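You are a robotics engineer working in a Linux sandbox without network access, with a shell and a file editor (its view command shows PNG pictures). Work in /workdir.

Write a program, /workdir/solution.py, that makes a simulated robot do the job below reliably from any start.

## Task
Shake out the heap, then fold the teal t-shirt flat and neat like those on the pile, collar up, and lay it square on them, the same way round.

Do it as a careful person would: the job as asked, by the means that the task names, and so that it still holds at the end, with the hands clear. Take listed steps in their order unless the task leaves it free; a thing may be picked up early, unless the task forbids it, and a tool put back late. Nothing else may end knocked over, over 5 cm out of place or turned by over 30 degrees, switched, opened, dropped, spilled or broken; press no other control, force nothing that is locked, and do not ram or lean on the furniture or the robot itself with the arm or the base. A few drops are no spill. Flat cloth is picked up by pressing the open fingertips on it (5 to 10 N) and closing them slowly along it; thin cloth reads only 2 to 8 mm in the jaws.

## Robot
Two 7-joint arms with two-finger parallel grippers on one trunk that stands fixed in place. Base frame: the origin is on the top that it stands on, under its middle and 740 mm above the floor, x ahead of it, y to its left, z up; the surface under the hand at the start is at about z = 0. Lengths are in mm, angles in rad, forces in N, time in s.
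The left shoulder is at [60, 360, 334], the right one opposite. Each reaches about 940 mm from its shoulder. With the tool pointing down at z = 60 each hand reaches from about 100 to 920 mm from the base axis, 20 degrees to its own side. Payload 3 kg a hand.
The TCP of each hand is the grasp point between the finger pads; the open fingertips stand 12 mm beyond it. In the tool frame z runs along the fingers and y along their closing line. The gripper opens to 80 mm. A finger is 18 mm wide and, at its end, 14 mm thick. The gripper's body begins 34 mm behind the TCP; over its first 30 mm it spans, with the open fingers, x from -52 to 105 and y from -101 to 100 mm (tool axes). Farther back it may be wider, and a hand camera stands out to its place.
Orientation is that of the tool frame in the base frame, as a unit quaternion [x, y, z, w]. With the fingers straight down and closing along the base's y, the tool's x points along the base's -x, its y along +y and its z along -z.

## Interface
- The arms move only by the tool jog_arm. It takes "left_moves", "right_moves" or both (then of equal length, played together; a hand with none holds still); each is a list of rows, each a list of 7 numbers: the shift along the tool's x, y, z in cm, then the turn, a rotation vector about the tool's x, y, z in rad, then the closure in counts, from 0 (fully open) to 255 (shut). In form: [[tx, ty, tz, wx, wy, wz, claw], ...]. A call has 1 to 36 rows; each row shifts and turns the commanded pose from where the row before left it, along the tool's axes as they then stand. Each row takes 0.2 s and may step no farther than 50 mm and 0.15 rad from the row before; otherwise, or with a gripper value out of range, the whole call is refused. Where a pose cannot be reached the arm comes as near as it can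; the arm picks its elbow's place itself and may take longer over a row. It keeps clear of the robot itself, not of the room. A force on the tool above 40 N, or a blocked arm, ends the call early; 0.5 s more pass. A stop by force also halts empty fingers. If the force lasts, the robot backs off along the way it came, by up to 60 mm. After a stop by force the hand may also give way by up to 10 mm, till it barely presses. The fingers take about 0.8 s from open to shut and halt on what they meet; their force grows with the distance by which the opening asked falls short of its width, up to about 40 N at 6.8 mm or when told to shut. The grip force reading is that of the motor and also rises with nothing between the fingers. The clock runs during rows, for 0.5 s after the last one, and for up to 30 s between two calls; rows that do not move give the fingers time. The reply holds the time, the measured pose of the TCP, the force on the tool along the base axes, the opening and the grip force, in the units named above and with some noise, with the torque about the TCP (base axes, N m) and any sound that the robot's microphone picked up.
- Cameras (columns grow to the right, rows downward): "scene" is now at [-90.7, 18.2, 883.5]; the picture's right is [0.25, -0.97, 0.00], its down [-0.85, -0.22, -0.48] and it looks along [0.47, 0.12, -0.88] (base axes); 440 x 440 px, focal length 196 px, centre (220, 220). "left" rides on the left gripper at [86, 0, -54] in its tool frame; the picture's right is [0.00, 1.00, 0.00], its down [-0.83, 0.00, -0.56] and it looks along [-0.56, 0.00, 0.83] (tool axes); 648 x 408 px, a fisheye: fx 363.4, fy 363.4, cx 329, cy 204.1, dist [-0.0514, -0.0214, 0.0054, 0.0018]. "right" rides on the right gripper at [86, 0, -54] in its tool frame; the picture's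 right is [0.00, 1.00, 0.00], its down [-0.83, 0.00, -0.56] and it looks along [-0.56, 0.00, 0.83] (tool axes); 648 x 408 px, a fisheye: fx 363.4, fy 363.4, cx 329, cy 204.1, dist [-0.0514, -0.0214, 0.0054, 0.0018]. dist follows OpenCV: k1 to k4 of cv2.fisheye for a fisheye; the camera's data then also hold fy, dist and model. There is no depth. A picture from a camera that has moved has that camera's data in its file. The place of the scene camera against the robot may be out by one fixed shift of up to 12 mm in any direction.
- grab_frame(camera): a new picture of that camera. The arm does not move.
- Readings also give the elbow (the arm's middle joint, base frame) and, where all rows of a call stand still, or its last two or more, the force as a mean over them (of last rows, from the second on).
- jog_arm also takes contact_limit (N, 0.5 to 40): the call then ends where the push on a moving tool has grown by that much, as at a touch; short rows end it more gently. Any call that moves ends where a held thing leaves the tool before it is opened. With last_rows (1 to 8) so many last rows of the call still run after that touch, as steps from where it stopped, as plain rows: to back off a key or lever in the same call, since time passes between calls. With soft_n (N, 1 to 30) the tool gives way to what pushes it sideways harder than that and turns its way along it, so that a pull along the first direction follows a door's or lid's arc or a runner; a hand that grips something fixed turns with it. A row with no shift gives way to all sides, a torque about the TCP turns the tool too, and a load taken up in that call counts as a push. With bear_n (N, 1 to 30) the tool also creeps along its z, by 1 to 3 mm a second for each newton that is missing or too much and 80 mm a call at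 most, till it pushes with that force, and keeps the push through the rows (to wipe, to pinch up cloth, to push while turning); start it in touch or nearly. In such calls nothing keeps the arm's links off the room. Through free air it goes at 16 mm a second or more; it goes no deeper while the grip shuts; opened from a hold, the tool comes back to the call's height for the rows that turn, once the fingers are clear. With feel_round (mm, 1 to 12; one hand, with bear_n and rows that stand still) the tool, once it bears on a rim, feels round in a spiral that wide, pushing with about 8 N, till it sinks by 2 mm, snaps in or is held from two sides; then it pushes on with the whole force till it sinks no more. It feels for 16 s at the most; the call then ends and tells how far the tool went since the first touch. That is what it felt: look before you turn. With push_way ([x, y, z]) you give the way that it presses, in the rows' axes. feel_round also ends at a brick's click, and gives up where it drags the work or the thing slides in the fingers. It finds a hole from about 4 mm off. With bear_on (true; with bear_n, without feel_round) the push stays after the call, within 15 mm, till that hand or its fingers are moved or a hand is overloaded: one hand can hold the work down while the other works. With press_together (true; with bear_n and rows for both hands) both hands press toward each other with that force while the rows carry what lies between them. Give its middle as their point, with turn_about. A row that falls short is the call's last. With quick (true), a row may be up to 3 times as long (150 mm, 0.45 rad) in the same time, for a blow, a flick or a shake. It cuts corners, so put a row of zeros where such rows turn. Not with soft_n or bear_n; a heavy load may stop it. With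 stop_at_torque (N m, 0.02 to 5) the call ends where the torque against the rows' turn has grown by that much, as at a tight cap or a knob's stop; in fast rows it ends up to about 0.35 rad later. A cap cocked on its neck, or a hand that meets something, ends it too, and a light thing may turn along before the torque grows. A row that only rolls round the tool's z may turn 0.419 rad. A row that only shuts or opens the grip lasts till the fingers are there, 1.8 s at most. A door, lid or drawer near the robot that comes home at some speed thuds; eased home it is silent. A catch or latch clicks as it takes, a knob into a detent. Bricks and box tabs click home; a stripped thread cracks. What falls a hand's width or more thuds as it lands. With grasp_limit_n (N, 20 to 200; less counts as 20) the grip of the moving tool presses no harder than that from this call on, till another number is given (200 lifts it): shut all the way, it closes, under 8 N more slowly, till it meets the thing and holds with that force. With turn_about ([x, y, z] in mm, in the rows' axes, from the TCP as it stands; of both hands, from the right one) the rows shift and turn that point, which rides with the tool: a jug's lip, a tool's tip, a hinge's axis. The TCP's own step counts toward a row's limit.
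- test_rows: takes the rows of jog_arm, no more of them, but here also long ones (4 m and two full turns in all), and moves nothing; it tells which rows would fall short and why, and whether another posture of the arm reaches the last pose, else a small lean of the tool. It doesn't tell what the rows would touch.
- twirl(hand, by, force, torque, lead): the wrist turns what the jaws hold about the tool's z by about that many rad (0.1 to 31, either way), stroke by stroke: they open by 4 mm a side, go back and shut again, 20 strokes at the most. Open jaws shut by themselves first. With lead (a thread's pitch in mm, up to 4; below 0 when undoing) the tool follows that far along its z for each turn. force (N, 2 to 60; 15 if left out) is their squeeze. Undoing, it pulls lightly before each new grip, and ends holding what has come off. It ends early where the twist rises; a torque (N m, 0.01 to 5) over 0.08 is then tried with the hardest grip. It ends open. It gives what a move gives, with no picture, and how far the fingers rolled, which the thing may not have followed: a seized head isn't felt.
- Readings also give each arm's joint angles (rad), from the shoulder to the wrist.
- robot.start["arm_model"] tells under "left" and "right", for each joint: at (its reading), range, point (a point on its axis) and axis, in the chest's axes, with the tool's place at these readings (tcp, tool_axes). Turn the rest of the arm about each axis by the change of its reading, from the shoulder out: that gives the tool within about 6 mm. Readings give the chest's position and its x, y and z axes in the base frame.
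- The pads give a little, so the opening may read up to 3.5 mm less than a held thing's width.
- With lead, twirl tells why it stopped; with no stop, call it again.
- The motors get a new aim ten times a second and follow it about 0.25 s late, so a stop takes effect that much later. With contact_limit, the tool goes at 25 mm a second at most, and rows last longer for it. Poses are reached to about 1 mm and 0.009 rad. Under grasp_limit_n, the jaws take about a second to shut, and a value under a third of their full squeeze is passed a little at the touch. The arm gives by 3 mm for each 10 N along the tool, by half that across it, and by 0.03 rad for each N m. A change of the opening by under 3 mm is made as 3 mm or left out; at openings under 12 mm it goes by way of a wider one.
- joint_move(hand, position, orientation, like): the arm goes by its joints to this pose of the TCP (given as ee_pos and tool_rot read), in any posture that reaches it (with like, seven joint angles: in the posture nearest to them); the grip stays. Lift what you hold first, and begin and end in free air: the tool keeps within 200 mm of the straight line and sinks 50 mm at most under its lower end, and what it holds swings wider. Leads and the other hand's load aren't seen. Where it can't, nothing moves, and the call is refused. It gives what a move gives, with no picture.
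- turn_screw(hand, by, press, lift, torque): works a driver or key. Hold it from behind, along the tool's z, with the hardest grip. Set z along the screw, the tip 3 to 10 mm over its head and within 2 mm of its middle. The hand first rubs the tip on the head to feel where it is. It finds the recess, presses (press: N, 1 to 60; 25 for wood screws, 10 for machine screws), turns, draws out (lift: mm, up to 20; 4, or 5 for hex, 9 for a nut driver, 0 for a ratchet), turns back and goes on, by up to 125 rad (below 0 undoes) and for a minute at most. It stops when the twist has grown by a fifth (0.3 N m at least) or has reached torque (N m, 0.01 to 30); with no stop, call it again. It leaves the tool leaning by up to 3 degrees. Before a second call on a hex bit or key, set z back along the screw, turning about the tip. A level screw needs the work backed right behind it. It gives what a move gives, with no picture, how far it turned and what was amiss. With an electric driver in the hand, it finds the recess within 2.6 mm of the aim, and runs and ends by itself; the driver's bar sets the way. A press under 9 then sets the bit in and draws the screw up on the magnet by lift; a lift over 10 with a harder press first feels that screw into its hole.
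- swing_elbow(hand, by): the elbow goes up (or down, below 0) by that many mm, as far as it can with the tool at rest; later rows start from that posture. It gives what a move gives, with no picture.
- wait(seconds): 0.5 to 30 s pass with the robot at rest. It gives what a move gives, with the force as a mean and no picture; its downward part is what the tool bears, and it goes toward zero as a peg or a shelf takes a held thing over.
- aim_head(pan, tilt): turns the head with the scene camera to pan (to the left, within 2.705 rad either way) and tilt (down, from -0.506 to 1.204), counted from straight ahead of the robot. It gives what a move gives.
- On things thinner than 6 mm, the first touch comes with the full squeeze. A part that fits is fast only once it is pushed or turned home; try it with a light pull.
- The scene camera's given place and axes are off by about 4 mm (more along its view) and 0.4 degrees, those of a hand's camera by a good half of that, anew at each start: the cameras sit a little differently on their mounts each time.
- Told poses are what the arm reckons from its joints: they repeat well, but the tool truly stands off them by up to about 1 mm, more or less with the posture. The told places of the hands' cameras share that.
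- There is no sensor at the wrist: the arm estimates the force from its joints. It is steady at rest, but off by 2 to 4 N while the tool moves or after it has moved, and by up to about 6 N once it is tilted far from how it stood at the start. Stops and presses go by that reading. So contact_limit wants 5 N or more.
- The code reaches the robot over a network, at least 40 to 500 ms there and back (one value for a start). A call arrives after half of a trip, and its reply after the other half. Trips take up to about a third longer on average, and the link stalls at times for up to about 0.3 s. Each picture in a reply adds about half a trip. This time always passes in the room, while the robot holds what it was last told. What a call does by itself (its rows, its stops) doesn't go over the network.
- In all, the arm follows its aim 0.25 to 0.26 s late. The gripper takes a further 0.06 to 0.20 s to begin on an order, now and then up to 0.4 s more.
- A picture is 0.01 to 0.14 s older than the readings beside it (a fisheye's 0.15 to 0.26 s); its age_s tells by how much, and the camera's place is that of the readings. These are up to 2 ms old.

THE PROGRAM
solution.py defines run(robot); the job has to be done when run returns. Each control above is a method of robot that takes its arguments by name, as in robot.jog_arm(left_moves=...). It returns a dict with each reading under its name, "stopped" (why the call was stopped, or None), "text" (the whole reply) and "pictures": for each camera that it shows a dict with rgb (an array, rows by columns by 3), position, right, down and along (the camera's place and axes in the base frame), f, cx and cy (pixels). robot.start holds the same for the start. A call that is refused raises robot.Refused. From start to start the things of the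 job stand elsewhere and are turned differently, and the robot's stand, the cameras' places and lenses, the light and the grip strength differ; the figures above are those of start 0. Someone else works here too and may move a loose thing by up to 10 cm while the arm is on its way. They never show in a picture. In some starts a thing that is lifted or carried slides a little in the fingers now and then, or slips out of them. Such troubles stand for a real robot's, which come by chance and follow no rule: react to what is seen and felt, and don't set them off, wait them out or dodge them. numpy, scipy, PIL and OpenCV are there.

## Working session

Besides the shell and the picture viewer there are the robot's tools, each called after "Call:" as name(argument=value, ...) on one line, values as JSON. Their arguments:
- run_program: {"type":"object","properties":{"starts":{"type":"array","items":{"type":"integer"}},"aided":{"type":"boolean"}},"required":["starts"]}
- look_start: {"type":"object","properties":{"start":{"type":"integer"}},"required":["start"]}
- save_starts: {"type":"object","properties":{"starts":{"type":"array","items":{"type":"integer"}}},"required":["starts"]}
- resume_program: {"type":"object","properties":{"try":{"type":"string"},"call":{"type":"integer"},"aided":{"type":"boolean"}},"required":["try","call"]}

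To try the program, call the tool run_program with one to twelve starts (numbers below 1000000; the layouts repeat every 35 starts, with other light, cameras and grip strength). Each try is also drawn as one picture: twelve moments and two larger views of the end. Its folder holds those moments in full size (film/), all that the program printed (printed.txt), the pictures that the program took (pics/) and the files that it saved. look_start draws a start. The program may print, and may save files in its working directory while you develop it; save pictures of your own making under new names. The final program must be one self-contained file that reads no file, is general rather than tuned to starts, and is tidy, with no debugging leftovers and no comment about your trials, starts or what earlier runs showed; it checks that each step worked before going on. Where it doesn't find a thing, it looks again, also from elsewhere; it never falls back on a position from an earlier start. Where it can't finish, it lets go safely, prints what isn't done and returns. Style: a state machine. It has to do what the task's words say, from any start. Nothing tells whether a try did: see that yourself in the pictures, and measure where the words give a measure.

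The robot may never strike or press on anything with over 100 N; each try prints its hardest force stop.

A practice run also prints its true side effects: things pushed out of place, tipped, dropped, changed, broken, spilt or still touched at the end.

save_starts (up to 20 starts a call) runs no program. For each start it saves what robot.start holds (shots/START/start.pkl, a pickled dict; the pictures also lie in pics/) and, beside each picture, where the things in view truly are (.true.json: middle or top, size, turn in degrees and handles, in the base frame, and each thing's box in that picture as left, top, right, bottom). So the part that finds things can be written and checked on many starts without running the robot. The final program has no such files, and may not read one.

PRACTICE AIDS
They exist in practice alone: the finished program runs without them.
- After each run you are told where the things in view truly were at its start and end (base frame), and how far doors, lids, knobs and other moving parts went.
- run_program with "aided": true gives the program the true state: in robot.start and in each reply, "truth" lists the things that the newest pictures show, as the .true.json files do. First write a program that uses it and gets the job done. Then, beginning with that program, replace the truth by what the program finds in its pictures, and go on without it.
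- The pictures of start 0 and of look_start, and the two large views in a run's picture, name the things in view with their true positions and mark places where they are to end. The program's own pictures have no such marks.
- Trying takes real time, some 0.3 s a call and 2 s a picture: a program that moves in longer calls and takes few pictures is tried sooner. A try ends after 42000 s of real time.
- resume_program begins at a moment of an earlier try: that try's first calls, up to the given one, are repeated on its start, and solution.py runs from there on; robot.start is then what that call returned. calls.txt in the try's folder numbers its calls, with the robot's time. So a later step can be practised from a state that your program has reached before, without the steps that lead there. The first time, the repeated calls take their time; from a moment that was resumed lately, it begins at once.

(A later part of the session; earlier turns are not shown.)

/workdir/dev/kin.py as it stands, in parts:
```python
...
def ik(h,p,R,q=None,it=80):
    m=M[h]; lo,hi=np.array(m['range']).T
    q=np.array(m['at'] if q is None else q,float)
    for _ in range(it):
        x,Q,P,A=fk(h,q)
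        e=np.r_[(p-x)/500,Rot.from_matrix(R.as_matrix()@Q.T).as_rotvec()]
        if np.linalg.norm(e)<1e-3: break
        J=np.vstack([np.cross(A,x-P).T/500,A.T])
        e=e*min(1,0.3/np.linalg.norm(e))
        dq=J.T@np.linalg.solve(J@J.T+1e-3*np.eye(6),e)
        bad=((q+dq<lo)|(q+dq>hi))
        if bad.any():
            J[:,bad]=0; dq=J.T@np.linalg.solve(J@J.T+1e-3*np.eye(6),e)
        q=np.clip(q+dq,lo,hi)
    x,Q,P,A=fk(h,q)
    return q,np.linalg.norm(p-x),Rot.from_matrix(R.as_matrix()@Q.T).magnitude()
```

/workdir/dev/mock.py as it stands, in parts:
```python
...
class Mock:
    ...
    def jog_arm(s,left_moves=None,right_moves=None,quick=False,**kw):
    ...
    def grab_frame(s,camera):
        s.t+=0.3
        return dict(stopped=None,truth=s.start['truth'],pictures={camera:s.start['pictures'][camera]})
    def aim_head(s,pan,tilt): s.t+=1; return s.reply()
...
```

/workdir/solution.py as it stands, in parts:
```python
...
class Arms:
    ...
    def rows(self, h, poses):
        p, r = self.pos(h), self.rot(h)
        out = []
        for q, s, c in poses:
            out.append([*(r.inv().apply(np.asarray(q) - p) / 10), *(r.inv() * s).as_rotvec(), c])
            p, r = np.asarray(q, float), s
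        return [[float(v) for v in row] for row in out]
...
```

View /tmp/a.png

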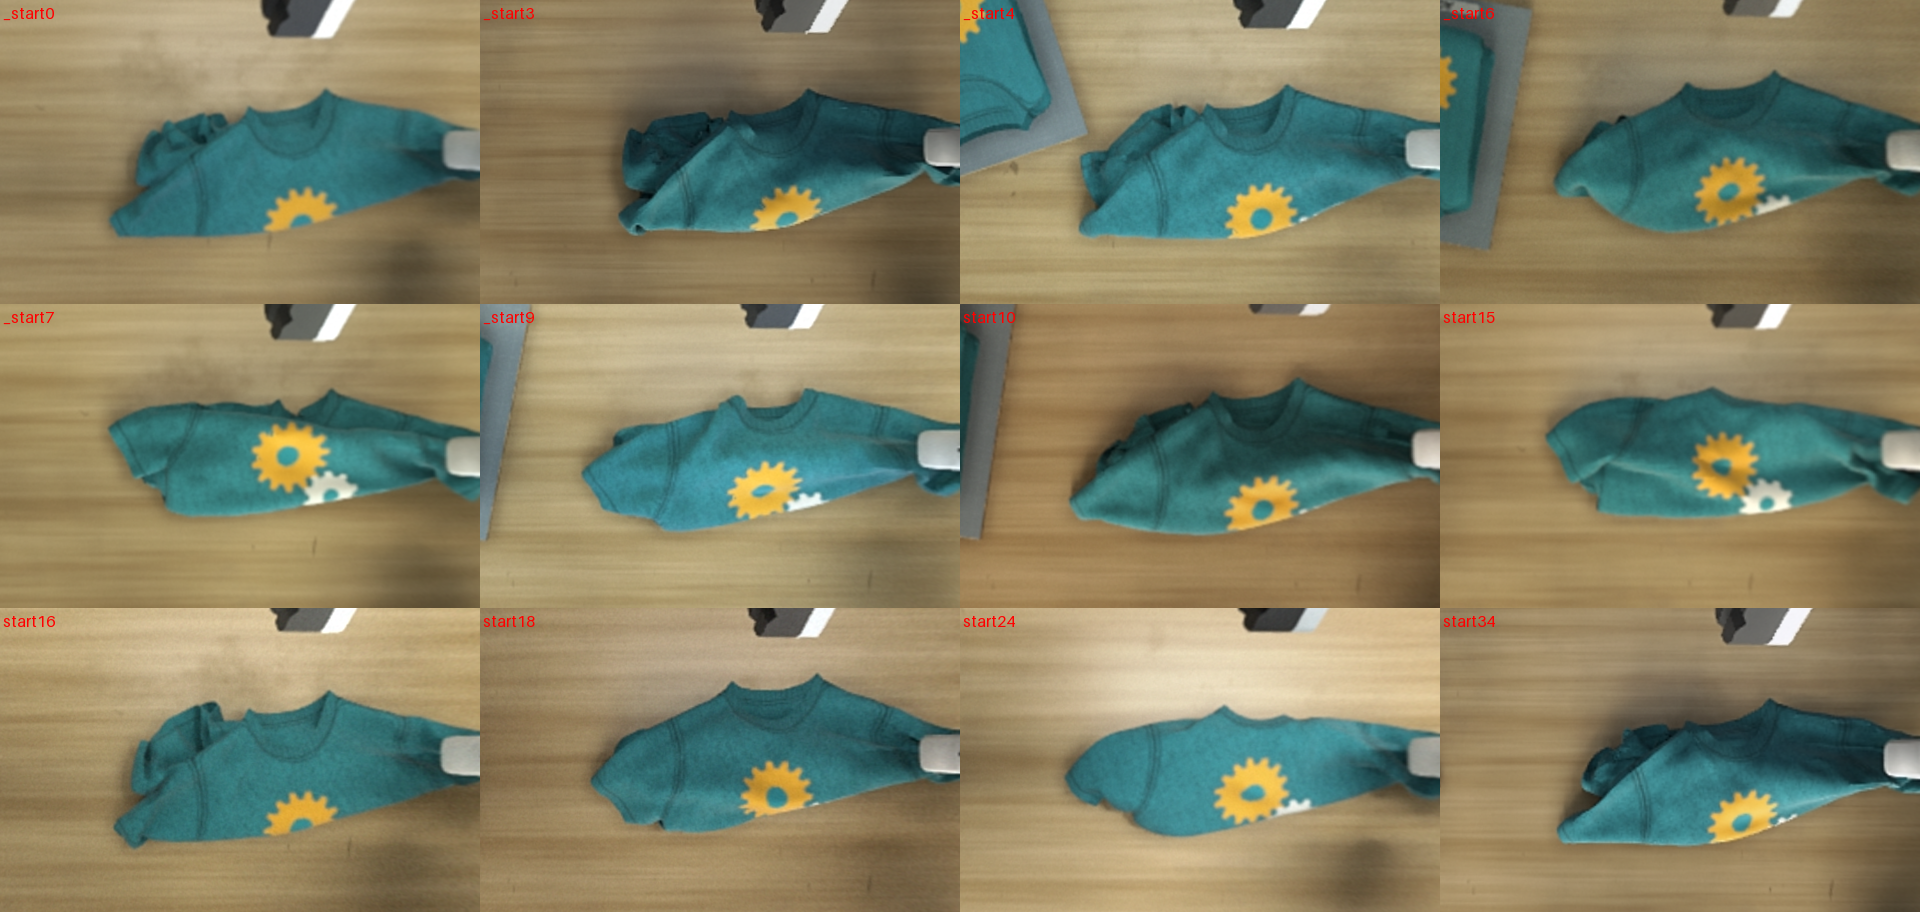

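```bash
cd /workdir; cat > dev/base.py <<'E'
import time, os, json
import numpy as np
import cv2
from scipy.spatial.transform import Rotation as Rot

HANDS = ("left", "right")
LOG = open("log.txt", "w", buffering=1)
def log(*a): print(*a, file=LOG)
def down(yaw=0.0): return Rot.from_euler("z", yaw) * Rot.from_quat([0, 1, 0, 0])
def counts(mm): return int(round(255 * (1 - mm / 80)))
def wrap(a, p=np.pi): return (a + p / 2) % p - p / 2
def unit(v): return np.asarray(v, float) / np.linalg.norm(v)
def ang(v): return np.arctan2(v[1], v[0])
def at(p, z): return np.array([p[0], p[1], z], float)
def shirt(r): return [t for t in r["truth"] if t["name"] == "teal t-shirt"][0]

class Arms:
    def __init__(self, robot):
        self.robot = robot
        self.last = robot.start
        self.claw = {h: counts(max(0, min(80, robot.start[h + "_width"]))) if robot.start[h + "_width"] > 15 else 255 for h in HANDS}
        self.aim = {h: Rot.from_quat(self.last[h + "_tool_rot"]) for h in HANDS}
    def pos(self, h): return np.array(self.last[h + "_ee_pos"], float)
    def rot(self, h): return self.aim[h]
    def width(self, h): return self.last[h + "_width"]
    def force(self, h): return np.array(self.last[h + "_force"], float)
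    def play(self, paths, **kw):
        n = len(next(iter(paths.values())))
        prev = {h: self.pos(h) for h in paths}
        for i in range(0, n, 36):
            t = time.time(); rows = {}
            for h, path in paths.items():
                p, r = prev[h], self.aim[h]; rows[h] = []
                for q, s, c in path[i:i + 36]:
                    rows[h].append([float(v) for v in (*(r.inv().apply(np.asarray(q) - p) / 10), *(r.inv() * s).as_rotvec(), c)])
                    p, r = np.asarray(q, float), s
                prev[h], self.aim[h], self.claw[h] = p, r, c
            self.last = self.robot.jog_arm(**{h + "_moves": r for h, r in rows.items()}, **kw)
            log("  jog", len(rows[h]), "real %.0f" % (time.time()-t), "t", self.last["time"], self.last["stopped"], [(h, prev[h].round().tolist(), self.last[h+"_ee_pos"], self.last[h+"_width"], self.last[h+"_force"]) for h in rows])
            extra = [k for k in self.last if k not in self.robot.start and "joints allow" not in k and k != "truth"]
            if extra: log("   ", {k: self.last[k] for k in extra})
            for h in paths:
                m = Rot.from_quat(self.last[h + "_tool_rot"])
                if self.last["stopped"] or (m.inv() * self.aim[h]).magnitude() > 0.04:
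                    log("   RESYNC", h, (m.inv() * self.aim[h]).magnitude()); self.aim[h] = m
            if self.last["stopped"]: break
        return self.last
    def go(self, step=48.0, turn=0.145, hold=0, kw=None, **goals):
        goals = {h: (g if isinstance(g, list) else [g]) for h, g in goals.items()}
        cur = {h: (self.pos(h), self.rot(h), self.claw[h]) for h in goals}
        paths = {h: [] for h in goals}
        m = max(len(g) for g in goals.values())
        goals = {h: g + [(None,)] * (m - len(g)) for h, g in goals.items()}
        for k in range(m):
            nxt = {}; n = 1
            for h, g in goals.items():
                p, r, c = (list(g[k]) + [None, None])[:3]
                p = cur[h][0] if p is None else np.array(p, float)
                r = cur[h][1] if r is None else r
                c = cur[h][2] if c is None else c
                nxt[h] = (p, r, c)
                n = max(n, int(np.ceil(np.linalg.norm(p - cur[h][0]) / step)), int(np.ceil((cur[h][1].inv() * r).magnitude() / turn)))
            for h in goals:
                (p0, r0, c0), (p1, r1, c1) = cur[h], nxt[h]
                w = (r0.inv() * r1).as_rotvec()
                for i in range(1, n + 1):
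                    paths[h].append((p0 + (p1 - p0) * i / n, r0 * Rot.from_rotvec(w * i / n), c1))
            cur = nxt
        for h in goals: paths[h] += [paths[h][-1]] * hold
        return self.play(paths, **(kw or {}))

def snap(robot, cam, tag=""):
    r = robot.grab_frame(camera=cam)
    for t in r.get("truth", []):
        if t["name"] == "teal t-shirt": log("SNAP", tag, cam, t)
    return r
def yaw_for(h, d):
    """tool yaw with the closing line along d"""
    mid = -0.6 if h == "left" else 0.6
    return mid + wrap(ang(d) - np.pi / 2 - mid)
def pinch(a, spots, gap=40, n=7, z=16, over=100):
    c = counts(gap)
    a.go(**{h: [(at(p, over), down(y), c), (at(p, z), down(y), c)] for h, (p, y) in spots.items()})
    a.play({h: [(a.pos(h), a.rot(h), int(v)) for v in [c, c, *np.linspace(c, 255, 5)[1:], 255]] for h in spots}, bear_n=n)
def view(c, H=560, yaw=0.0):
    r = down(yaw) * Rot.from_euler("y", 0.45)
    return at(c, H) - r.apply([86, 0, -54]), r, 0
E
cat dev/base.py > solution.py; cat >> solution.py <<'E'

STARTS = [0, 3, 5, 7, 14, 15, 16, 17, 19, 23, 25, 34]
def run(robot):
    try: k = STARTS.index(int(os.getcwd().split("start")[-1]))
    except ValueError: k = int(os.environ.get("K", 0))
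    a = Arms(robot)
    s = shirt(robot.start)
    pile = max((t for t in robot.start["truth"] if t["name"].startswith("folded")), key=lambda t: t["centre"][2])
    Y = pile["centre"][1] - 470 if pile["centre"][1] < 440 else -30
    robot.aim_head(pan=0.0, tilt=0.95)
    def look(c, tag, H=560):
        a.go(right=[(at(a.pos("right"), max(150, a.pos("right")[2])),), view(c, H)], left=[(at(a.pos("left"), max(150, a.pos("left")[2])),), ([380, max(c[1] + 330, 250), 300], down(-0.5), 0)])
        return shirt(snap(robot, "right", tag))
    # sleeve, hang, lay
    c = np.array(s["centre"][:2]); p = np.array(s["own_corners"][2][:2]); d = unit(p - c)
    yaw = wrap(ang(d) - np.pi / 2)
    a.go(right=([400, -450, 400], down(0)), left=(at(p, 250), down(yaw)))
    pinch(a, dict(left=(p - 8 * d, yaw)))
    a.go(left=[(at(p, 250), None), ([400, Y - 200, 560], down(-np.pi / 2 if yaw < 0 else 0))][:1] + [([400, Y - 120, 560], down(0))])
    snap(robot, "scene", "lifted")
    # the chest faced +y in the mirrored trial: turn the hand half round
    a.go(left=[([400, Y - 120, 560], down(-1.5)), ([400, Y - 200, 520], down(-3.0)), ([400, Y - 200, 480],), ([400, Y + 270, 70],)], right=[(None,), (None,), (None,), view([400, Y - 150], 450)])
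    s = shirt(snap(robot, "right", "laid"))
    p = np.array(s["own_corners"][3][:2]); c = np.array(s["centre"][:2]); d = unit(p - c)
    pinch(a, dict(right=(p - 8 * d, wrap(ang(d) - np.pi / 2))))
    W = 222
    facedown = k % 4 == 3
    X0, X1 = (170, 540) if facedown else (640, 270)
    a.go(left=[(at(a.pos("left"), 200),), ([X0, Y + W, 380],)], right=[(at(p, 200),), ([X0, Y - W, 380],)])
    snap(robot, "scene", "both")
    a.go(left=[([X0, Y + W, 320],), ([X1, Y + W - 10, 25],)], right=[([X0, Y - W, 320],), ([X1, Y - W + 10, 25],)])
    a.go(left=(None, None, counts(30)), right=(None, None, counts(30)))
    a.go(left=([X1, Y + W + 25, 45],), right=([X1, Y - W - 25, 45],))
    s = look([400, Y], "spread")
    # hem
    h = sorted((np.array(q[:2]) for q in s["own_corners"][:2]), key=lambda q: -q[1])
    lat = unit(h[0] - h[1]); ax = np.array([lat[1], -lat[0]]); ax *= np.sign(ax @ (np.array(s["centre"][:2]) - h[0]))
    gap = 36
    if k % 2: dl, dr, inl, inr = ax, ax, 10 * ax - 16 * lat, 10 * ax + 16 * lat
    else: dl, dr = unit(ax - lat), unit(ax + lat); inl, inr = 18 * dl, 18 * dr
    pinch(a, dict(left=(h[0] + inl, yaw_for("left", dl)), right=(h[1] + inr, yaw_for("right", dr))), gap)
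    W = np.linalg.norm(h[0] + inl - h[1] - inr) / 2
    X0, X1 = 660, 205
    a.go(left=[(at(a.pos("left"), 120),), ([X0 - 60, Y + W, 480],)], right=[(at(a.pos("right"), 120),), ([X0 - 60, Y - W, 480],)], hold=2)
    snap(robot, "scene", "hem")
    a.go(left=[([X0, Y + W, 430],), ([X1 + 40, Y + W, 35],), ([X1, Y + W, 22],)], right=[([X0, Y - W, 430],), ([X1 + 40, Y - W, 35],), ([X1, Y - W, 22],)])
    a.go(left=(None, None, counts(30)), right=(None, None, counts(30)))
    a.go(left=([X1 - 20, Y + W, 50],), right=([X1 - 20, Y - W, 50],))
    s = look([400, Y], "flat")
    h = sorted((np.array(q[:2]) for q in s["own_corners"][:2]), key=lambda q: -q[1])
    o = (h[0] + h[1]) / 2; ax = unit(np.array(s["neck"][:2]) - o); lat = np.array([-ax[1], ax[0]])
    half = [88, 82, 92][k % 3]
    for side in (1, -1):
        hem = max((np.array(q[:2]) for q in s["own_corners"][:2]), key=lambda q: side * q @ lat)
        slv = max((np.array(q[:2]) for q in s["own_corners"][2:]), key=lambda q: side * q @ lat)
        near, far = ("left", "right") if side > 0 else ("right", "left")
        g = {near: hem - side * 10 * lat + 18 * ax, far: slv - side * 14 * lat - 14 * ax}
        pinch(a, {hh: (q, yaw_for(hh, lat)) for hh, q in g.items()}, 36)
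        paths = {}
        for hh, q in g.items():
            D = side * (q - o) @ lat - half
            foot = q - side * D * lat
            paths[hh] = [(at(foot + side * lat * (D - 4 * t / np.pi) * np.cos(t), 16 + 10 * t / np.pi + 0.65 * D * np.sin(t)), a.rot(hh), 255) for t in np.linspace(0, np.pi, 11)[1:]]
        a.play(paths)
        a.go(**{hh: (None, None, counts(26)) for hh in g})
        a.go(**{hh: (a.pos(hh) + at(-side * 18 * lat, 25),) for hh in g})
        s = look([400, Y], "side%d" % side, 500)
    n = np.array(s["neck"][:2]); h = [np.array(q[:2]) for q in s["own_corners"][:2]]
    o = (h[0] + h[1]) / 2; ax = unit(n - o); lat = np.array([-ax[1], ax[0]]); L = np.linalg.norm(n - o) + 12
    foldat = L - 222
    log("L", L)
    variant = 1 if k >= 8 else 2
    sg = {"left": 1, "right": -1}
    if variant == 2: g = {hh: o + 10 * ax + sg[hh] * 68 * lat for hh in HANDS}; D = foldat - 10; way = ax
    else: g = {hh: o + (L - 22) * ax + sg[hh] * 70 * lat for hh in HANDS}; D = L - 22 - foldat; way = -ax
    pinch(a, {hh: (q, yaw_for(hh, ax)) for hh, q in g.items()}, 40, z=20)
    a.play({hh: [(at(q + way * (D - (D - 8 * t / np.pi) * np.cos(t)), 18 + 16 * t / np.pi + 0.7 * D * np.sin(t)), a.rot(hh), 255) for t in np.linspace(0, np.pi, 14)[1:]] for hh, q in g.items()})
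    a.go(**{hh: (None, None, counts(28)) for hh in g})
    a.go(**{hh: (a.pos(hh) + at(18 * way, 25),) for hh in g})
    s = look(o + ax * 200, "half", 420)
    cs = np.array(s["corners"])[:, :2]
    e = np.min((cs - o) @ way); mid = np.mean((cs - o) @ lat)
    edge = o + e * way + mid * lat
    log("edge", edge, "planned", o + foldat * ax)
    py = np.radians(pile["yaw"]); pax = np.array([np.sin(py), -np.cos(py)]); plat = np.array([-pax[1], pax[0]]); pc = np.array(pile["centre"][:2])
    hands = ("left",) if k in (2, 5) else HANDS
    off = {hh: (0 if len(hands) == 1 else sg[hh] * 66) for hh in hands}
    pinch(a, {hh: (edge + 10 * way + off[hh] * lat, yaw_for(hh, ax)) for hh in hands}, 44, z=24)
    E = pc + pax * (114 - 12)
    dy = ang(pax) - ang(ax)
    if variant == 1: log("variant 1: fold end far")
    R = {hh: Rot.from_euler("z", dy) * a.rot(hh) for hh in hands}
    a.go(**{hh: [(at(edge + 80 * way + off[hh] * lat, 130),), (at(edge + 160 * way + off[hh] * lat, 320),), (at(E - 270 * pax + off[hh] * plat, 320), R[hh])] for hh in hands}, step=40)
    snap(robot, "scene", "carry")
    a.go(**{hh: [(at(E - 260 * pax + off[hh] * plat, 290),), (at(E - 30 * pax + off[hh] * plat, 92),), (at(E + off[hh] * plat, 76),)] for hh in hands}, step=30)
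    a.go(**{hh: (None, None, counts(36)) for hh in hands})
    a.go(**{hh: [(a.pos(hh) + at(20 * pax, 25),), (a.pos(hh) + at(20 * pax, 130),)] for hh in hands})
    a.go(left=view(pc, 380), right=([400, -100, 300], down(0), 0))
    snap(robot, "left", "end")
    a.go(left=view(pc - [60, 0], 250))
    snap(robot, "left", "end2")
E
for k in 0 2 3 9; do (cd /tmp; K=$k python3 /workdir/dev/mock.py 0; tail -1 log.txt | cut -c1-100); done; grep jog /tmp/log.txt | tail -1 | cut -c1-50
```

```text
!!! SHORT left (array([270., 217., 150.]), 6, 0.01, array([-1.54,  1.73,  1.65,  3.02, -1.51,  1.74, -1.52]))
!!! SHORT right (array([454., -30., 474.]), 403, 0.61, array([ 1.04,  0.21, -0.91,  2.69, -2.02, -0.56,  2.08]))
!!! SHORT right (array([429., 128.,  16.]), 19, 0.01, array([ 2.86, -1.73, -1.72,  1.91, -1.77,  1.47,  2.02]))
!!! SHORT right (array([429., 128.,  16.]), 19, 0.01, array([ 2.86, -1.73, -1.72,  1.91, -1.77,  1.47,  2.02]))
!!! SHORT right (array([429., 128., 120.]), 43, 0.1, array([ 2.86, -1.73, -1.47,  1.9 , -1.73,  1.72,  2.06]))
!!! SHORT right (array([205., -53.,  22.]), 52, 0.03, array([ 2.79, -0.27, -1.95,  2.86, -0.89,  0.31,  2.06]))
!!! SHORT right (array([205., -53.,  22.]), 52, 0.03, array([ 2.79, -0.27, -1.95,  2.86, -0.89,  0.31,  2.06]))
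!!! SHORT right (array([185., -53.,  50.]), 29, 0.01, array([ 2.79, -0.19, -1.83,  2.91, -0.76,  0.26,  2.06]))
!!! SHORT right (array([471., 128.,  16.]), 32, 0.02, array([ 2.83, -1.73, -1.71,  1.86, -1.77,  1.46,  1.43]))
!!! SHORT right (array([471., 128.,  16.]), 32, 0.02, array([ 2.83, -1.73, -1.71,  1.86, -1.77,  1.46,  1.43]))
!!! SHORT right (array([447., 306.,  26.]), 183, 0.13, array([ 2.83, -1.73, -1.69,  1.94, -1.79,  1.38,  1.51]))
!!! SHORT right (array([447., 306.,  26.]), 183, 0.13, array([ 2.83, -1.73, -1.69,  1.94, -1.79,  1.38,  1.51]))
!!! SHORT right (array([450., 288.,  51.]), 904, 1.24, array([ 2.83, -1.73, -0.09,  1.76, -2.86,  3.12,  1.09]))
!!! SHORT right (array([624., 217.,  34.]), 5, 0.0, array([ 0.81,  1.42, -0.03,  0.52,  0.03,  1.2 , -0.92]))
!!! SHORT right (array([624., 217.,  34.]), 5, 0.0, array([ 0.8 ,  1.42, -0.01,  0.52,  0.02,  1.2 , -0.91]))
!!! SHORT left (array([343., 525., 320.]), 82, 0.11, array([-1.83,  1.71,  2.28,  2.55, -1.01,  2.13, -3.63]))
!!! SHORT right (array([366., 395., 320.]), 63, 0.19, array([ 1.79,  1.53, -2.06,  1.02,  1.83,  1.91,  2.06]))
!!! SHORT left (array([609., 572.,  76.]), 251, 0.1, array([-2.86, -0.74,  2.86,  1.83, -2.86, -0.52, -1.56]))
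!!! SHORT right (array([632., 442.,  76.]), 172, 0.25, array([ 1.34,  1.73, -2.04,  0.74,  2.14,  1.54,  2.07]))
!!! SHORT left (array([609., 572.,  76.]), 251, 0.1, array([-2.86, -0.74,  2.86,  1.83, -2.86, -0.52, -1.56]))
!!! SHORT right (array([632., 442.,  76.]), 172, 0.25, array([ 1.34,  1.73, -2.04,  0.74,  2.14,  1.54,  2.07]))
!!! SHORT left (array([629., 575., 206.]), 280, 0.19, array([-2.86, -0.52,  2.86,  1.94, -2.86, -0.52, -1.58]))
!!! SHORT right (array([652., 445., 206.]), 174, 0.15, array([ 1.29,  1.73, -2.19,  0.74,  2.2 ,  1.7 ,  2.07]))
!!! SHORT left (array([574., 489., 294.]), 252, 0.46, array([-2.86, -0.45,  2.58,  2.23, -2.83, -0.52, -3.65]))
!!! SHORT right (array([ 400., -100.,  300.]), 330, 0.12, array([ 0.65,  1.13,  0.  ,  0.33, -0.  ,  1.79,  0.65]))
!!! SHORT left (array([514., 489., 164.]), 176, 0.34, array([-2.86, -0.6 ,  2.65,  2.21, -2.83, -0.52, -3.65]))
SNAP end2 left {'name': 'teal t-shirt', 'centre': [414.0, 112.0, 32.0], 'corners': [[525.0, 94.0, 4.
!!! SHORT left (array([270., 217., 150.]), 6, 0.01, array([-1.54,  1.73,  1.65,  3.02, -1.51,  1.74, -1.52]))
!!! SHORT right (array([454., -30., 474.]), 403, 0.61, array([ 1.04,  0.21, -0.91,  2.69, -2.02, -0.56,  2.08]))
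!!! SHORT right (array([429., 128.,  16.]), 19, 0.01, array([ 2.86, -1.73, -1.72,  1.91, -1.77,  1.47,  2.02]))
!!! SHORT right (array([429., 128.,  16.]), 19, 0.01, array([ 2.86, -1.73, -1.72,  1.91, -1.77,  1.47,  2.02]))
!!! SHORT right (array([429., 128., 120.]), 43, 0.1, array([ 2.86, -1.73, -1.47,  1.9 , -1.73,  1.72,  2.06]))
!!! SHORT right (array([205., -53.,  22.]), 52, 0.03, array([ 2.79, -0.27, -1.95,  2.86, -0.89,  0.31,  2.06]))
!!! SHORT right (array([205., -53.,  22.]), 52, 0.03, array([ 2.79, -0.27, -1.95,  2.86, -0.89,  0.31,  2.06]))
!!! SHORT right (array([185., -53.,  50.]), 29, 0.01, array([ 2.79, -0.19, -1.83,  2.91, -0.76,  0.26,  2.06]))
!!! SHORT right (array([471., 128.,  16.]), 32, 0.02, array([ 2.83, -1.73, -1.71,  1.86, -1.76,  1.46,  1.43]))
!!! SHORT right (array([471., 128.,  16.]), 32, 0.02, array([ 2.83, -1.73, -1.71,  1.86, -1.76,  1.46,  1.43]))
!!! SHORT right (array([446., 314.,  26.]), 190, 0.14, array([ 2.83, -1.73, -1.69,  1.94, -1.79,  1.38,  1.51]))
!!! SHORT right (array([446., 314.,  26.]), 190, 0.14, array([ 2.83, -1.73, -1.69,  1.94, -1.79,  1.38,  1.51]))
!!! SHORT right (array([448., 296.,  51.]), 910, 1.24, array([ 2.83, -1.73, -0.09,  1.77, -2.86,  3.12,  1.09]))
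!!! SHORT right (array([448., 296.,  84.]), 1028, 2.21, array([ 2.86,  0.33, -2.71,  1.62, -0.17, -0.16,  1.65]))
!!! SHORT right (array([624., 217.,  34.]), 5, 0.0, array([ 0.75,  1.42,  0.17,  0.52, -0.18,  1.21, -0.87]))
!!! SHORT right (array([624., 217.,  34.]), 5, 0.0, array([ 0.78,  1.42,  0.07,  0.52, -0.07,  1.2 , -0.89]))
!!! SHORT left (array([355., 460., 320.]), 37, 0.05, array([-1.84,  1.71,  2.24,  2.62, -1.04,  2.04, -3.65]))
!!! SHORT left (array([620., 507.,  76.]), 90, 0.18, array([-1.46,  1.73,  1.52,  2.18, -1.79,  1.64, -3.65]))
!!! SHORT left (array([620., 507.,  76.]), 90, 0.18, array([-1.46,  1.73,  1.52,  2.18, -1.79,  1.64, -3.65]))
!!! SHORT left (array([640., 510., 206.]), 241, 0.37, array([ 2.86, -0.39, -2.86,  1.99, -2.8 , -0.57, -1.7 ]))
!!! SHORT left (array([574., 489., 294.]), 304, 0.52, array([ 2.86, -0.27, -2.86,  2.34, -2.8 , -0.57, -3.38]))
!!! SHORT left (array([514., 489., 164.]), 259, 0.43, array([ 2.86, -0.36, -2.86,  2.37, -2.8 , -0.57, -3.39]))
SNAP end2 left {'name': 'teal t-shirt', 'centre': [414.0, 112.0, 32.0], 'corners': [[525.0, 94.0, 4.
!!! SHORT right (array([624., 217.,  34.]), 5, 0.0, array([-2.25, -1.43,  2.85,  0.52,  0.31,  1.21, -0.97]))
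!!! SHORT right (array([624., 217.,  34.]), 5, 0.0, array([-2.26, -1.43,  2.86,  0.52,  0.3 ,  1.21, -0.97]))
!!! SHORT left (array([343., 525., 320.]), 82, 0.12, array([-1.84,  1.7 ,  2.27,  2.55, -1.01,  2.12, -3.64]))
!!! SHORT right (array([366., 395., 320.]), 107, 0.25, array([-1.34, -1.4 ,  1.46,  0.87,  1.42,  1.85,  2.08]))
!!! SHORT left (array([609., 572.,  76.]), 119, 0.24, array([-1.54,  1.73,  1.51,  2.21, -1.81,  1.65, -3.65]))
!!! SHORT right (array([632., 442.,  76.]), 174, 0.12, array([-1.72, -1.42,  2.01,  0.8 ,  1.17,  1.25,  2.08]))
!!! SHORT left (array([609., 572.,  76.]), 119, 0.24, array([-1.54,  1.73,  1.51,  2.21, -1.81,  1.65, -3.65]))
!!! SHORT right (array([632., 442.,  76.]), 174, 0.12, array([-1.72, -1.42,  2.01,  0.8 ,  1.17,  1.25,  2.08]))
!!! SHORT left (array([629., 575., 206.]), 152, 0.39, array([ 2.48, -0.44, -2.86,  2.06, -2.86, -0.33, -2.08]))
!!! SHORT right (array([652., 445., 206.]), 181, 0.15, array([-1.72, -1.37,  1.82,  0.8 ,  1.28,  1.39,  2.08]))
!!! SHORT left (array([574., 489., 294.]), 280, 0.63, array([ 2.48, -0.31, -2.86,  2.43, -2.86, -0.33, -3.65]))
!!! SHORT right (array([574., 277., 235.]), 28, 0.01, array([-2.12, -1.  ,  2.86,  0.8 ,  0.25,  1.35,  1.78]))
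!!! SHORT left (array([514., 489., 164.]), 203, 0.55, array([ 2.48, -0.41, -2.86,  2.45, -2.86, -0.33, -3.65]))
SNAP end2 left {'name': 'teal t-shirt', 'centre': [414.0, 112.0, 32.0], 'corners': [[525.0, 94.0, 4.
!!! SHORT left (array([270., 217., 150.]), 6, 0.01, array([-1.54,  1.73,  1.65,  3.02, -1.51,  1.74, -1.52]))
!!! SHORT right (array([454., -30., 474.]), 403, 0.61, array([ 1.04,  0.21, -0.91,  2.69, -2.02, -0.56,  2.08]))
!!! SHORT right (array([433., 127.,  16.]), 117, 0.26, array([ 1.32,  0.95, -0.68,  2.05, -1.52, -0.56,  2.08]))
!!! SHORT right (array([433., 127.,  16.]), 117, 0.26, array([ 1.32,  0.95, -0.68,  2.05, -1.52, -0.56,  2.08]))
!!! SHORT right (array([600., -50., 480.]), 263, 0.53, array([ 1.45,  0.35, -1.29,  2.17, -2.14, -0.56,  2.08]))
!!! SHORT right (array([280., -50.,  68.]), 50, 0.09, array([ 1.67,  0.66, -0.98,  2.59, -1.65, -0.56,  2.08]))
!!! SHORT right (array([716., 232.,  34.]), 73, 0.06, array([ 0.97,  1.48, -0.78,  0.57,  0.83,  1.21, -1.14]))
!!! SHORT right (array([716., 232.,  34.]), 73, 0.06, array([ 0.97,  1.48, -0.78,  0.57,  0.83,  1.21, -1.14]))
!!! SHORT right (array([734., 234.,  59.]), 84, 0.06, array([ 0.99,  1.48, -0.92,  0.57,  0.97,  1.26, -1.17]))
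!!! SHORT right (array([604., 192., 207.]), 5, 0.0, array([ 0.78,  1.16,  0.02,  0.52,  0.01,  1.61, -0.4 ]))
!!! SHORT left (array([343., 525., 320.]), 84, 0.12, array([ 1.33, -1.73, -0.85,  2.54, -1.01,  2.16, -3.62]))
!!! SHORT right (array([366., 395., 320.]), 102, 0.25, array([ 1.9 ,  1.29, -1.56,  0.97,  1.29,  1.7 ,  2.05]))
!!! SHORT left (array([609., 572.,  76.]), 127, 0.26, array([ 1.6 , -1.73, -1.63,  2.23, -1.82,  1.65, -3.62]))
!!! SHORT right (array([632., 442.,  76.]), 235, 0.38, array([ 1.35,  1.73, -2.22,  0.89,  2.35,  1.63,  2.06]))
!!! SHORT left (array([609., 572.,  76.]), 127, 0.26, array([ 1.6 , -1.73, -1.63,  2.23, -1.82,  1.65, -3.62]))
!!! SHORT right (array([632., 442.,  76.]), 235, 0.38, array([ 1.35,  1.73, -2.22,  0.89,  2.35,  1.63,  2.06]))
!!! SHORT left (array([629., 575., 206.]), 127, 0.24, array([ 1.69, -1.73, -1.3 ,  2.14, -1.6 ,  1.91, -3.65]))
!!! SHORT right (array([652., 445., 206.]), 186, 0.28, array([ 1.3 ,  1.73, -2.34,  0.89,  2.37,  1.77,  2.06]))
!!! SHORT left (array([574., 489., 294.]), 285, 0.18, array([ 2.74, -1.73, -0.26,  1.28, -0.11,  3.01, -3.65]))
!!! SHORT right (array([ 400., -100.,  300.]), 281, 0.25, array([ 0.7 ,  1.29, -2.86,  0.3 ,  2.86,  2.39,  0.6 ]))
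!!! SHORT left (array([514., 489., 164.]), 193, 1.87, array([ 1.77, -1.73, -1.05,  1.88, -1.14,  2.82, -3.65]))
SNAP end2 left {'name': 'teal t-shirt', 'centre': [414.0, 112.0, 32.0], 'corners': [[525.0, 94.0, 4.
  jog 3 real 0 t 125.1 None [('left', [514.0, 489.
```

```bash
cd /workdir; python3 - <<'E'
s=open('dev/kin.py').read()
s=s.replace("""        bad=((q+dq<lo)""","""        N=np.eye(7)-np.linalg.pinv(J)@J; g=np.zeros(7); g[2]=-0.3*q[2]; g[4]=-0.1*q[4]; dq=dq+N@g
        bad=((q+dq<lo)""")
open('dev/kin.py','w').write(s)
s=open('solution.py').read()
i=s.index("    # sleeve, hang, lay"); j=s.index("    # hem")
s=s[:i]+'''    c = np.array(s["centre"][:2]); p = np.array(s["own_corners"][2][:2]); d = unit(p - c)
    yaw = wrap(ang(d) - np.pi / 2)
    a.go(left=([400, 520, 400], down(0)), right=(at(p, 250), down(yaw)))
    pinch(a, dict(right=(p - 8 * d, yaw)))
    a.go(right=[(at(p, 250), None), ([400, Y + 160, 540], down(0))])
    snap(robot, "scene", "lifted")
    a.go(right=[([400, Y + 160, 480],), ([400, Y - 310, 70],)], left=[(None,), view([400, Y + 100], 450)])
    s = shirt(snap(robot, "left", "laid"))
    p = np.array(s["own_corners"][3][:2]); c = np.array(s["centre"][:2]); d = unit(p - c)
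    pinch(a, dict(left=(p - 8 * d, wrap(ang(d) - np.pi / 2))))
    W = 220
    facedown = k % 4 == 3
    X0, X1 = (640, 290) if facedown else (200, 550)
    a.go(right=[(at(a.pos("right"), 200),), ([X0, Y - W, 380],)], left=[(at(p, 200),), ([X0, Y + W, 380],)])
    snap(robot, "scene", "both")
    a.go(left=[([X0, Y + W, 320],), ([X1, Y + W - 10, 25],)], right=[([X0, Y - W, 320],), ([X1, Y - W + 10, 25],)])
    a.go(left=(None, None, counts(30)), right=(None, None, counts(30)))
    a.go(left=([X1, Y + W + 25, 45],), right=([X1, Y - W - 25, 45],))
    s = look([400, Y], "spread")
'''+s[j:]
s=s.replace("Y = pile[\"centre\"][1] - 470 if pile[\"centre\"][1] < 440 else -30","Y = pile[\"centre\"][1] - 470 if pile[\"centre\"][1] < 410 else -60")
s=s.replace("X0, X1 = 660, 205","X0, X1 = 175, 620").replace("X0 - 60","X0 + 60").replace("X1 + 40","X1 - 40").replace("X1 - 20","X1 + 20")
s=s.replace('g = {near: hem - side * 10 * lat + 18 * ax, far: slv - side * 14 * lat - 14 * ax}','g = {near: slv - side * 14 * lat - 14 * ax, far: hem - side * 10 * lat + 18 * ax}')
s=s.replace('("left", "right") if side > 0 else ("right", "left")','("left", "right") if side * lat[1] > 0 else ("right", "left")')
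s=s.replace('sg = {"left": 1, "right": -1}','sg = {"left": np.sign(lat[1]), "right": -np.sign(lat[1])}')
i=s.index('    hands = ("left",) if'); j=s.index('    a.go(left=view(pc, 380)')
s=s[:i]+'''    a.go(right=([400, -380, 300], down(0), 0))
    y0 = yaw_for("left", ax)
    pinch(a, {"left": (edge + [10, 20][k % 2] * way, y0)}, [44, 64][k % 2], z=26)
    E = pc + pax * (114 - 12)
    dy = (ang(pax) - ang(ax)) % (2 * np.pi)
    log("yaws", y0, dy)
    a.go(left=[(at(edge + 80 * way, 130),), (at(edge + 160 * way, 320),), ([430, 120, 330], down(y0 + dy / 2)), (at(E - 270 * pax, 320), down(y0 + dy))], step=40)
    snap(robot, "scene", "carry")
    a.go(left=[(at(E - 260 * pax, 290),), (at(E - 30 * pax, 92),), (at(E, 76),)], step=30)
    snap(robot, "scene", "down")
    a.go(left=(None, None, counts(36)))
    a.go(left=[(a.pos("left") + at(20 * pax, 25),), (a.pos("left") + at(20 * pax, 130),)])
'''+s[j:]
open('solution.py','w').write(s)
s=open('dev/mock.py').read()
s=s.replace("        return dict(stopped=None,truth=s.start['truth'],","""        s.n=getattr(s,'n',0)+1
        import copy; T=copy.deepcopy(s.start['truth']); t=T[0]
        if s.n==2: t['own_corners'][3]=[350,70,0]; t['centre']=[400,-150,0]
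        if s.n==4: t['own_corners']=[[250,100,0],[250,-220,0],[550,170,0],[550,-290,0]]; t['centre']=[400,-60,0]
        if s.n>4: t['own_corners']=[[610,100,0],[610,-220,0],[290,170,0],[290,-290,0]]; t['neck']=[220,-60,0]; t['corners']=[[440,30,0],[440,-150,0],[220,30,0],[220,-150,0]]
        return dict(stopped=None,truth=T,""")
open('dev/mock.py','w').write(s)
E
for k in 0 3 9; do (cd /tmp; K=$k python3 /workdir/dev/mock.py 0; grep jog /tmp/log.txt | tail -1 | cut -c1-50); done
```

```text
!!! SHORT right (array([ 263., -207.,  100.]), 3, 0.0, array([-0.36, -1.22,  1.61,  3.03,  1.57,  1.22,  0.54]))
!!! SHORT right (array([ 259., -207.,  165.]), 15, 0.07, array([-0.35, -1.73,  1.44,  3.03,  1.46,  1.82,  0.55]))
  jog 3 real 0 t 119.6 None [('left', [514.0, 489.
!!! SHORT left (array([290., 185.,  80.]), 10, 0.01, array([ 0.48, -0.03,  0.18,  3.02,  0.04,  0.16,  0.84]))
!!! SHORT right (array([ 290., -305.,  150.]), 17, 0.01, array([-1.92,  1.73,  1.66,  3.04, -1.49,  1.75,  1.12]))
!!! SHORT right (array([ 257., -204.,  165.]), 13, 0.07, array([ 1.67, -1.73, -1.44,  3.03, -1.46,  1.81, -0.01]))
  jog 3 real 0 t 121.2 None [('left', [514.0, 489.
!!! SHORT right (array([ 257., -204.,  165.]), 13, 0.07, array([ 1.67, -1.73, -1.44,  3.03, -1.46,  1.81, -0.01]))
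  jog 3 real 0 t 120.6 None [('left', [514.0, 489.
```

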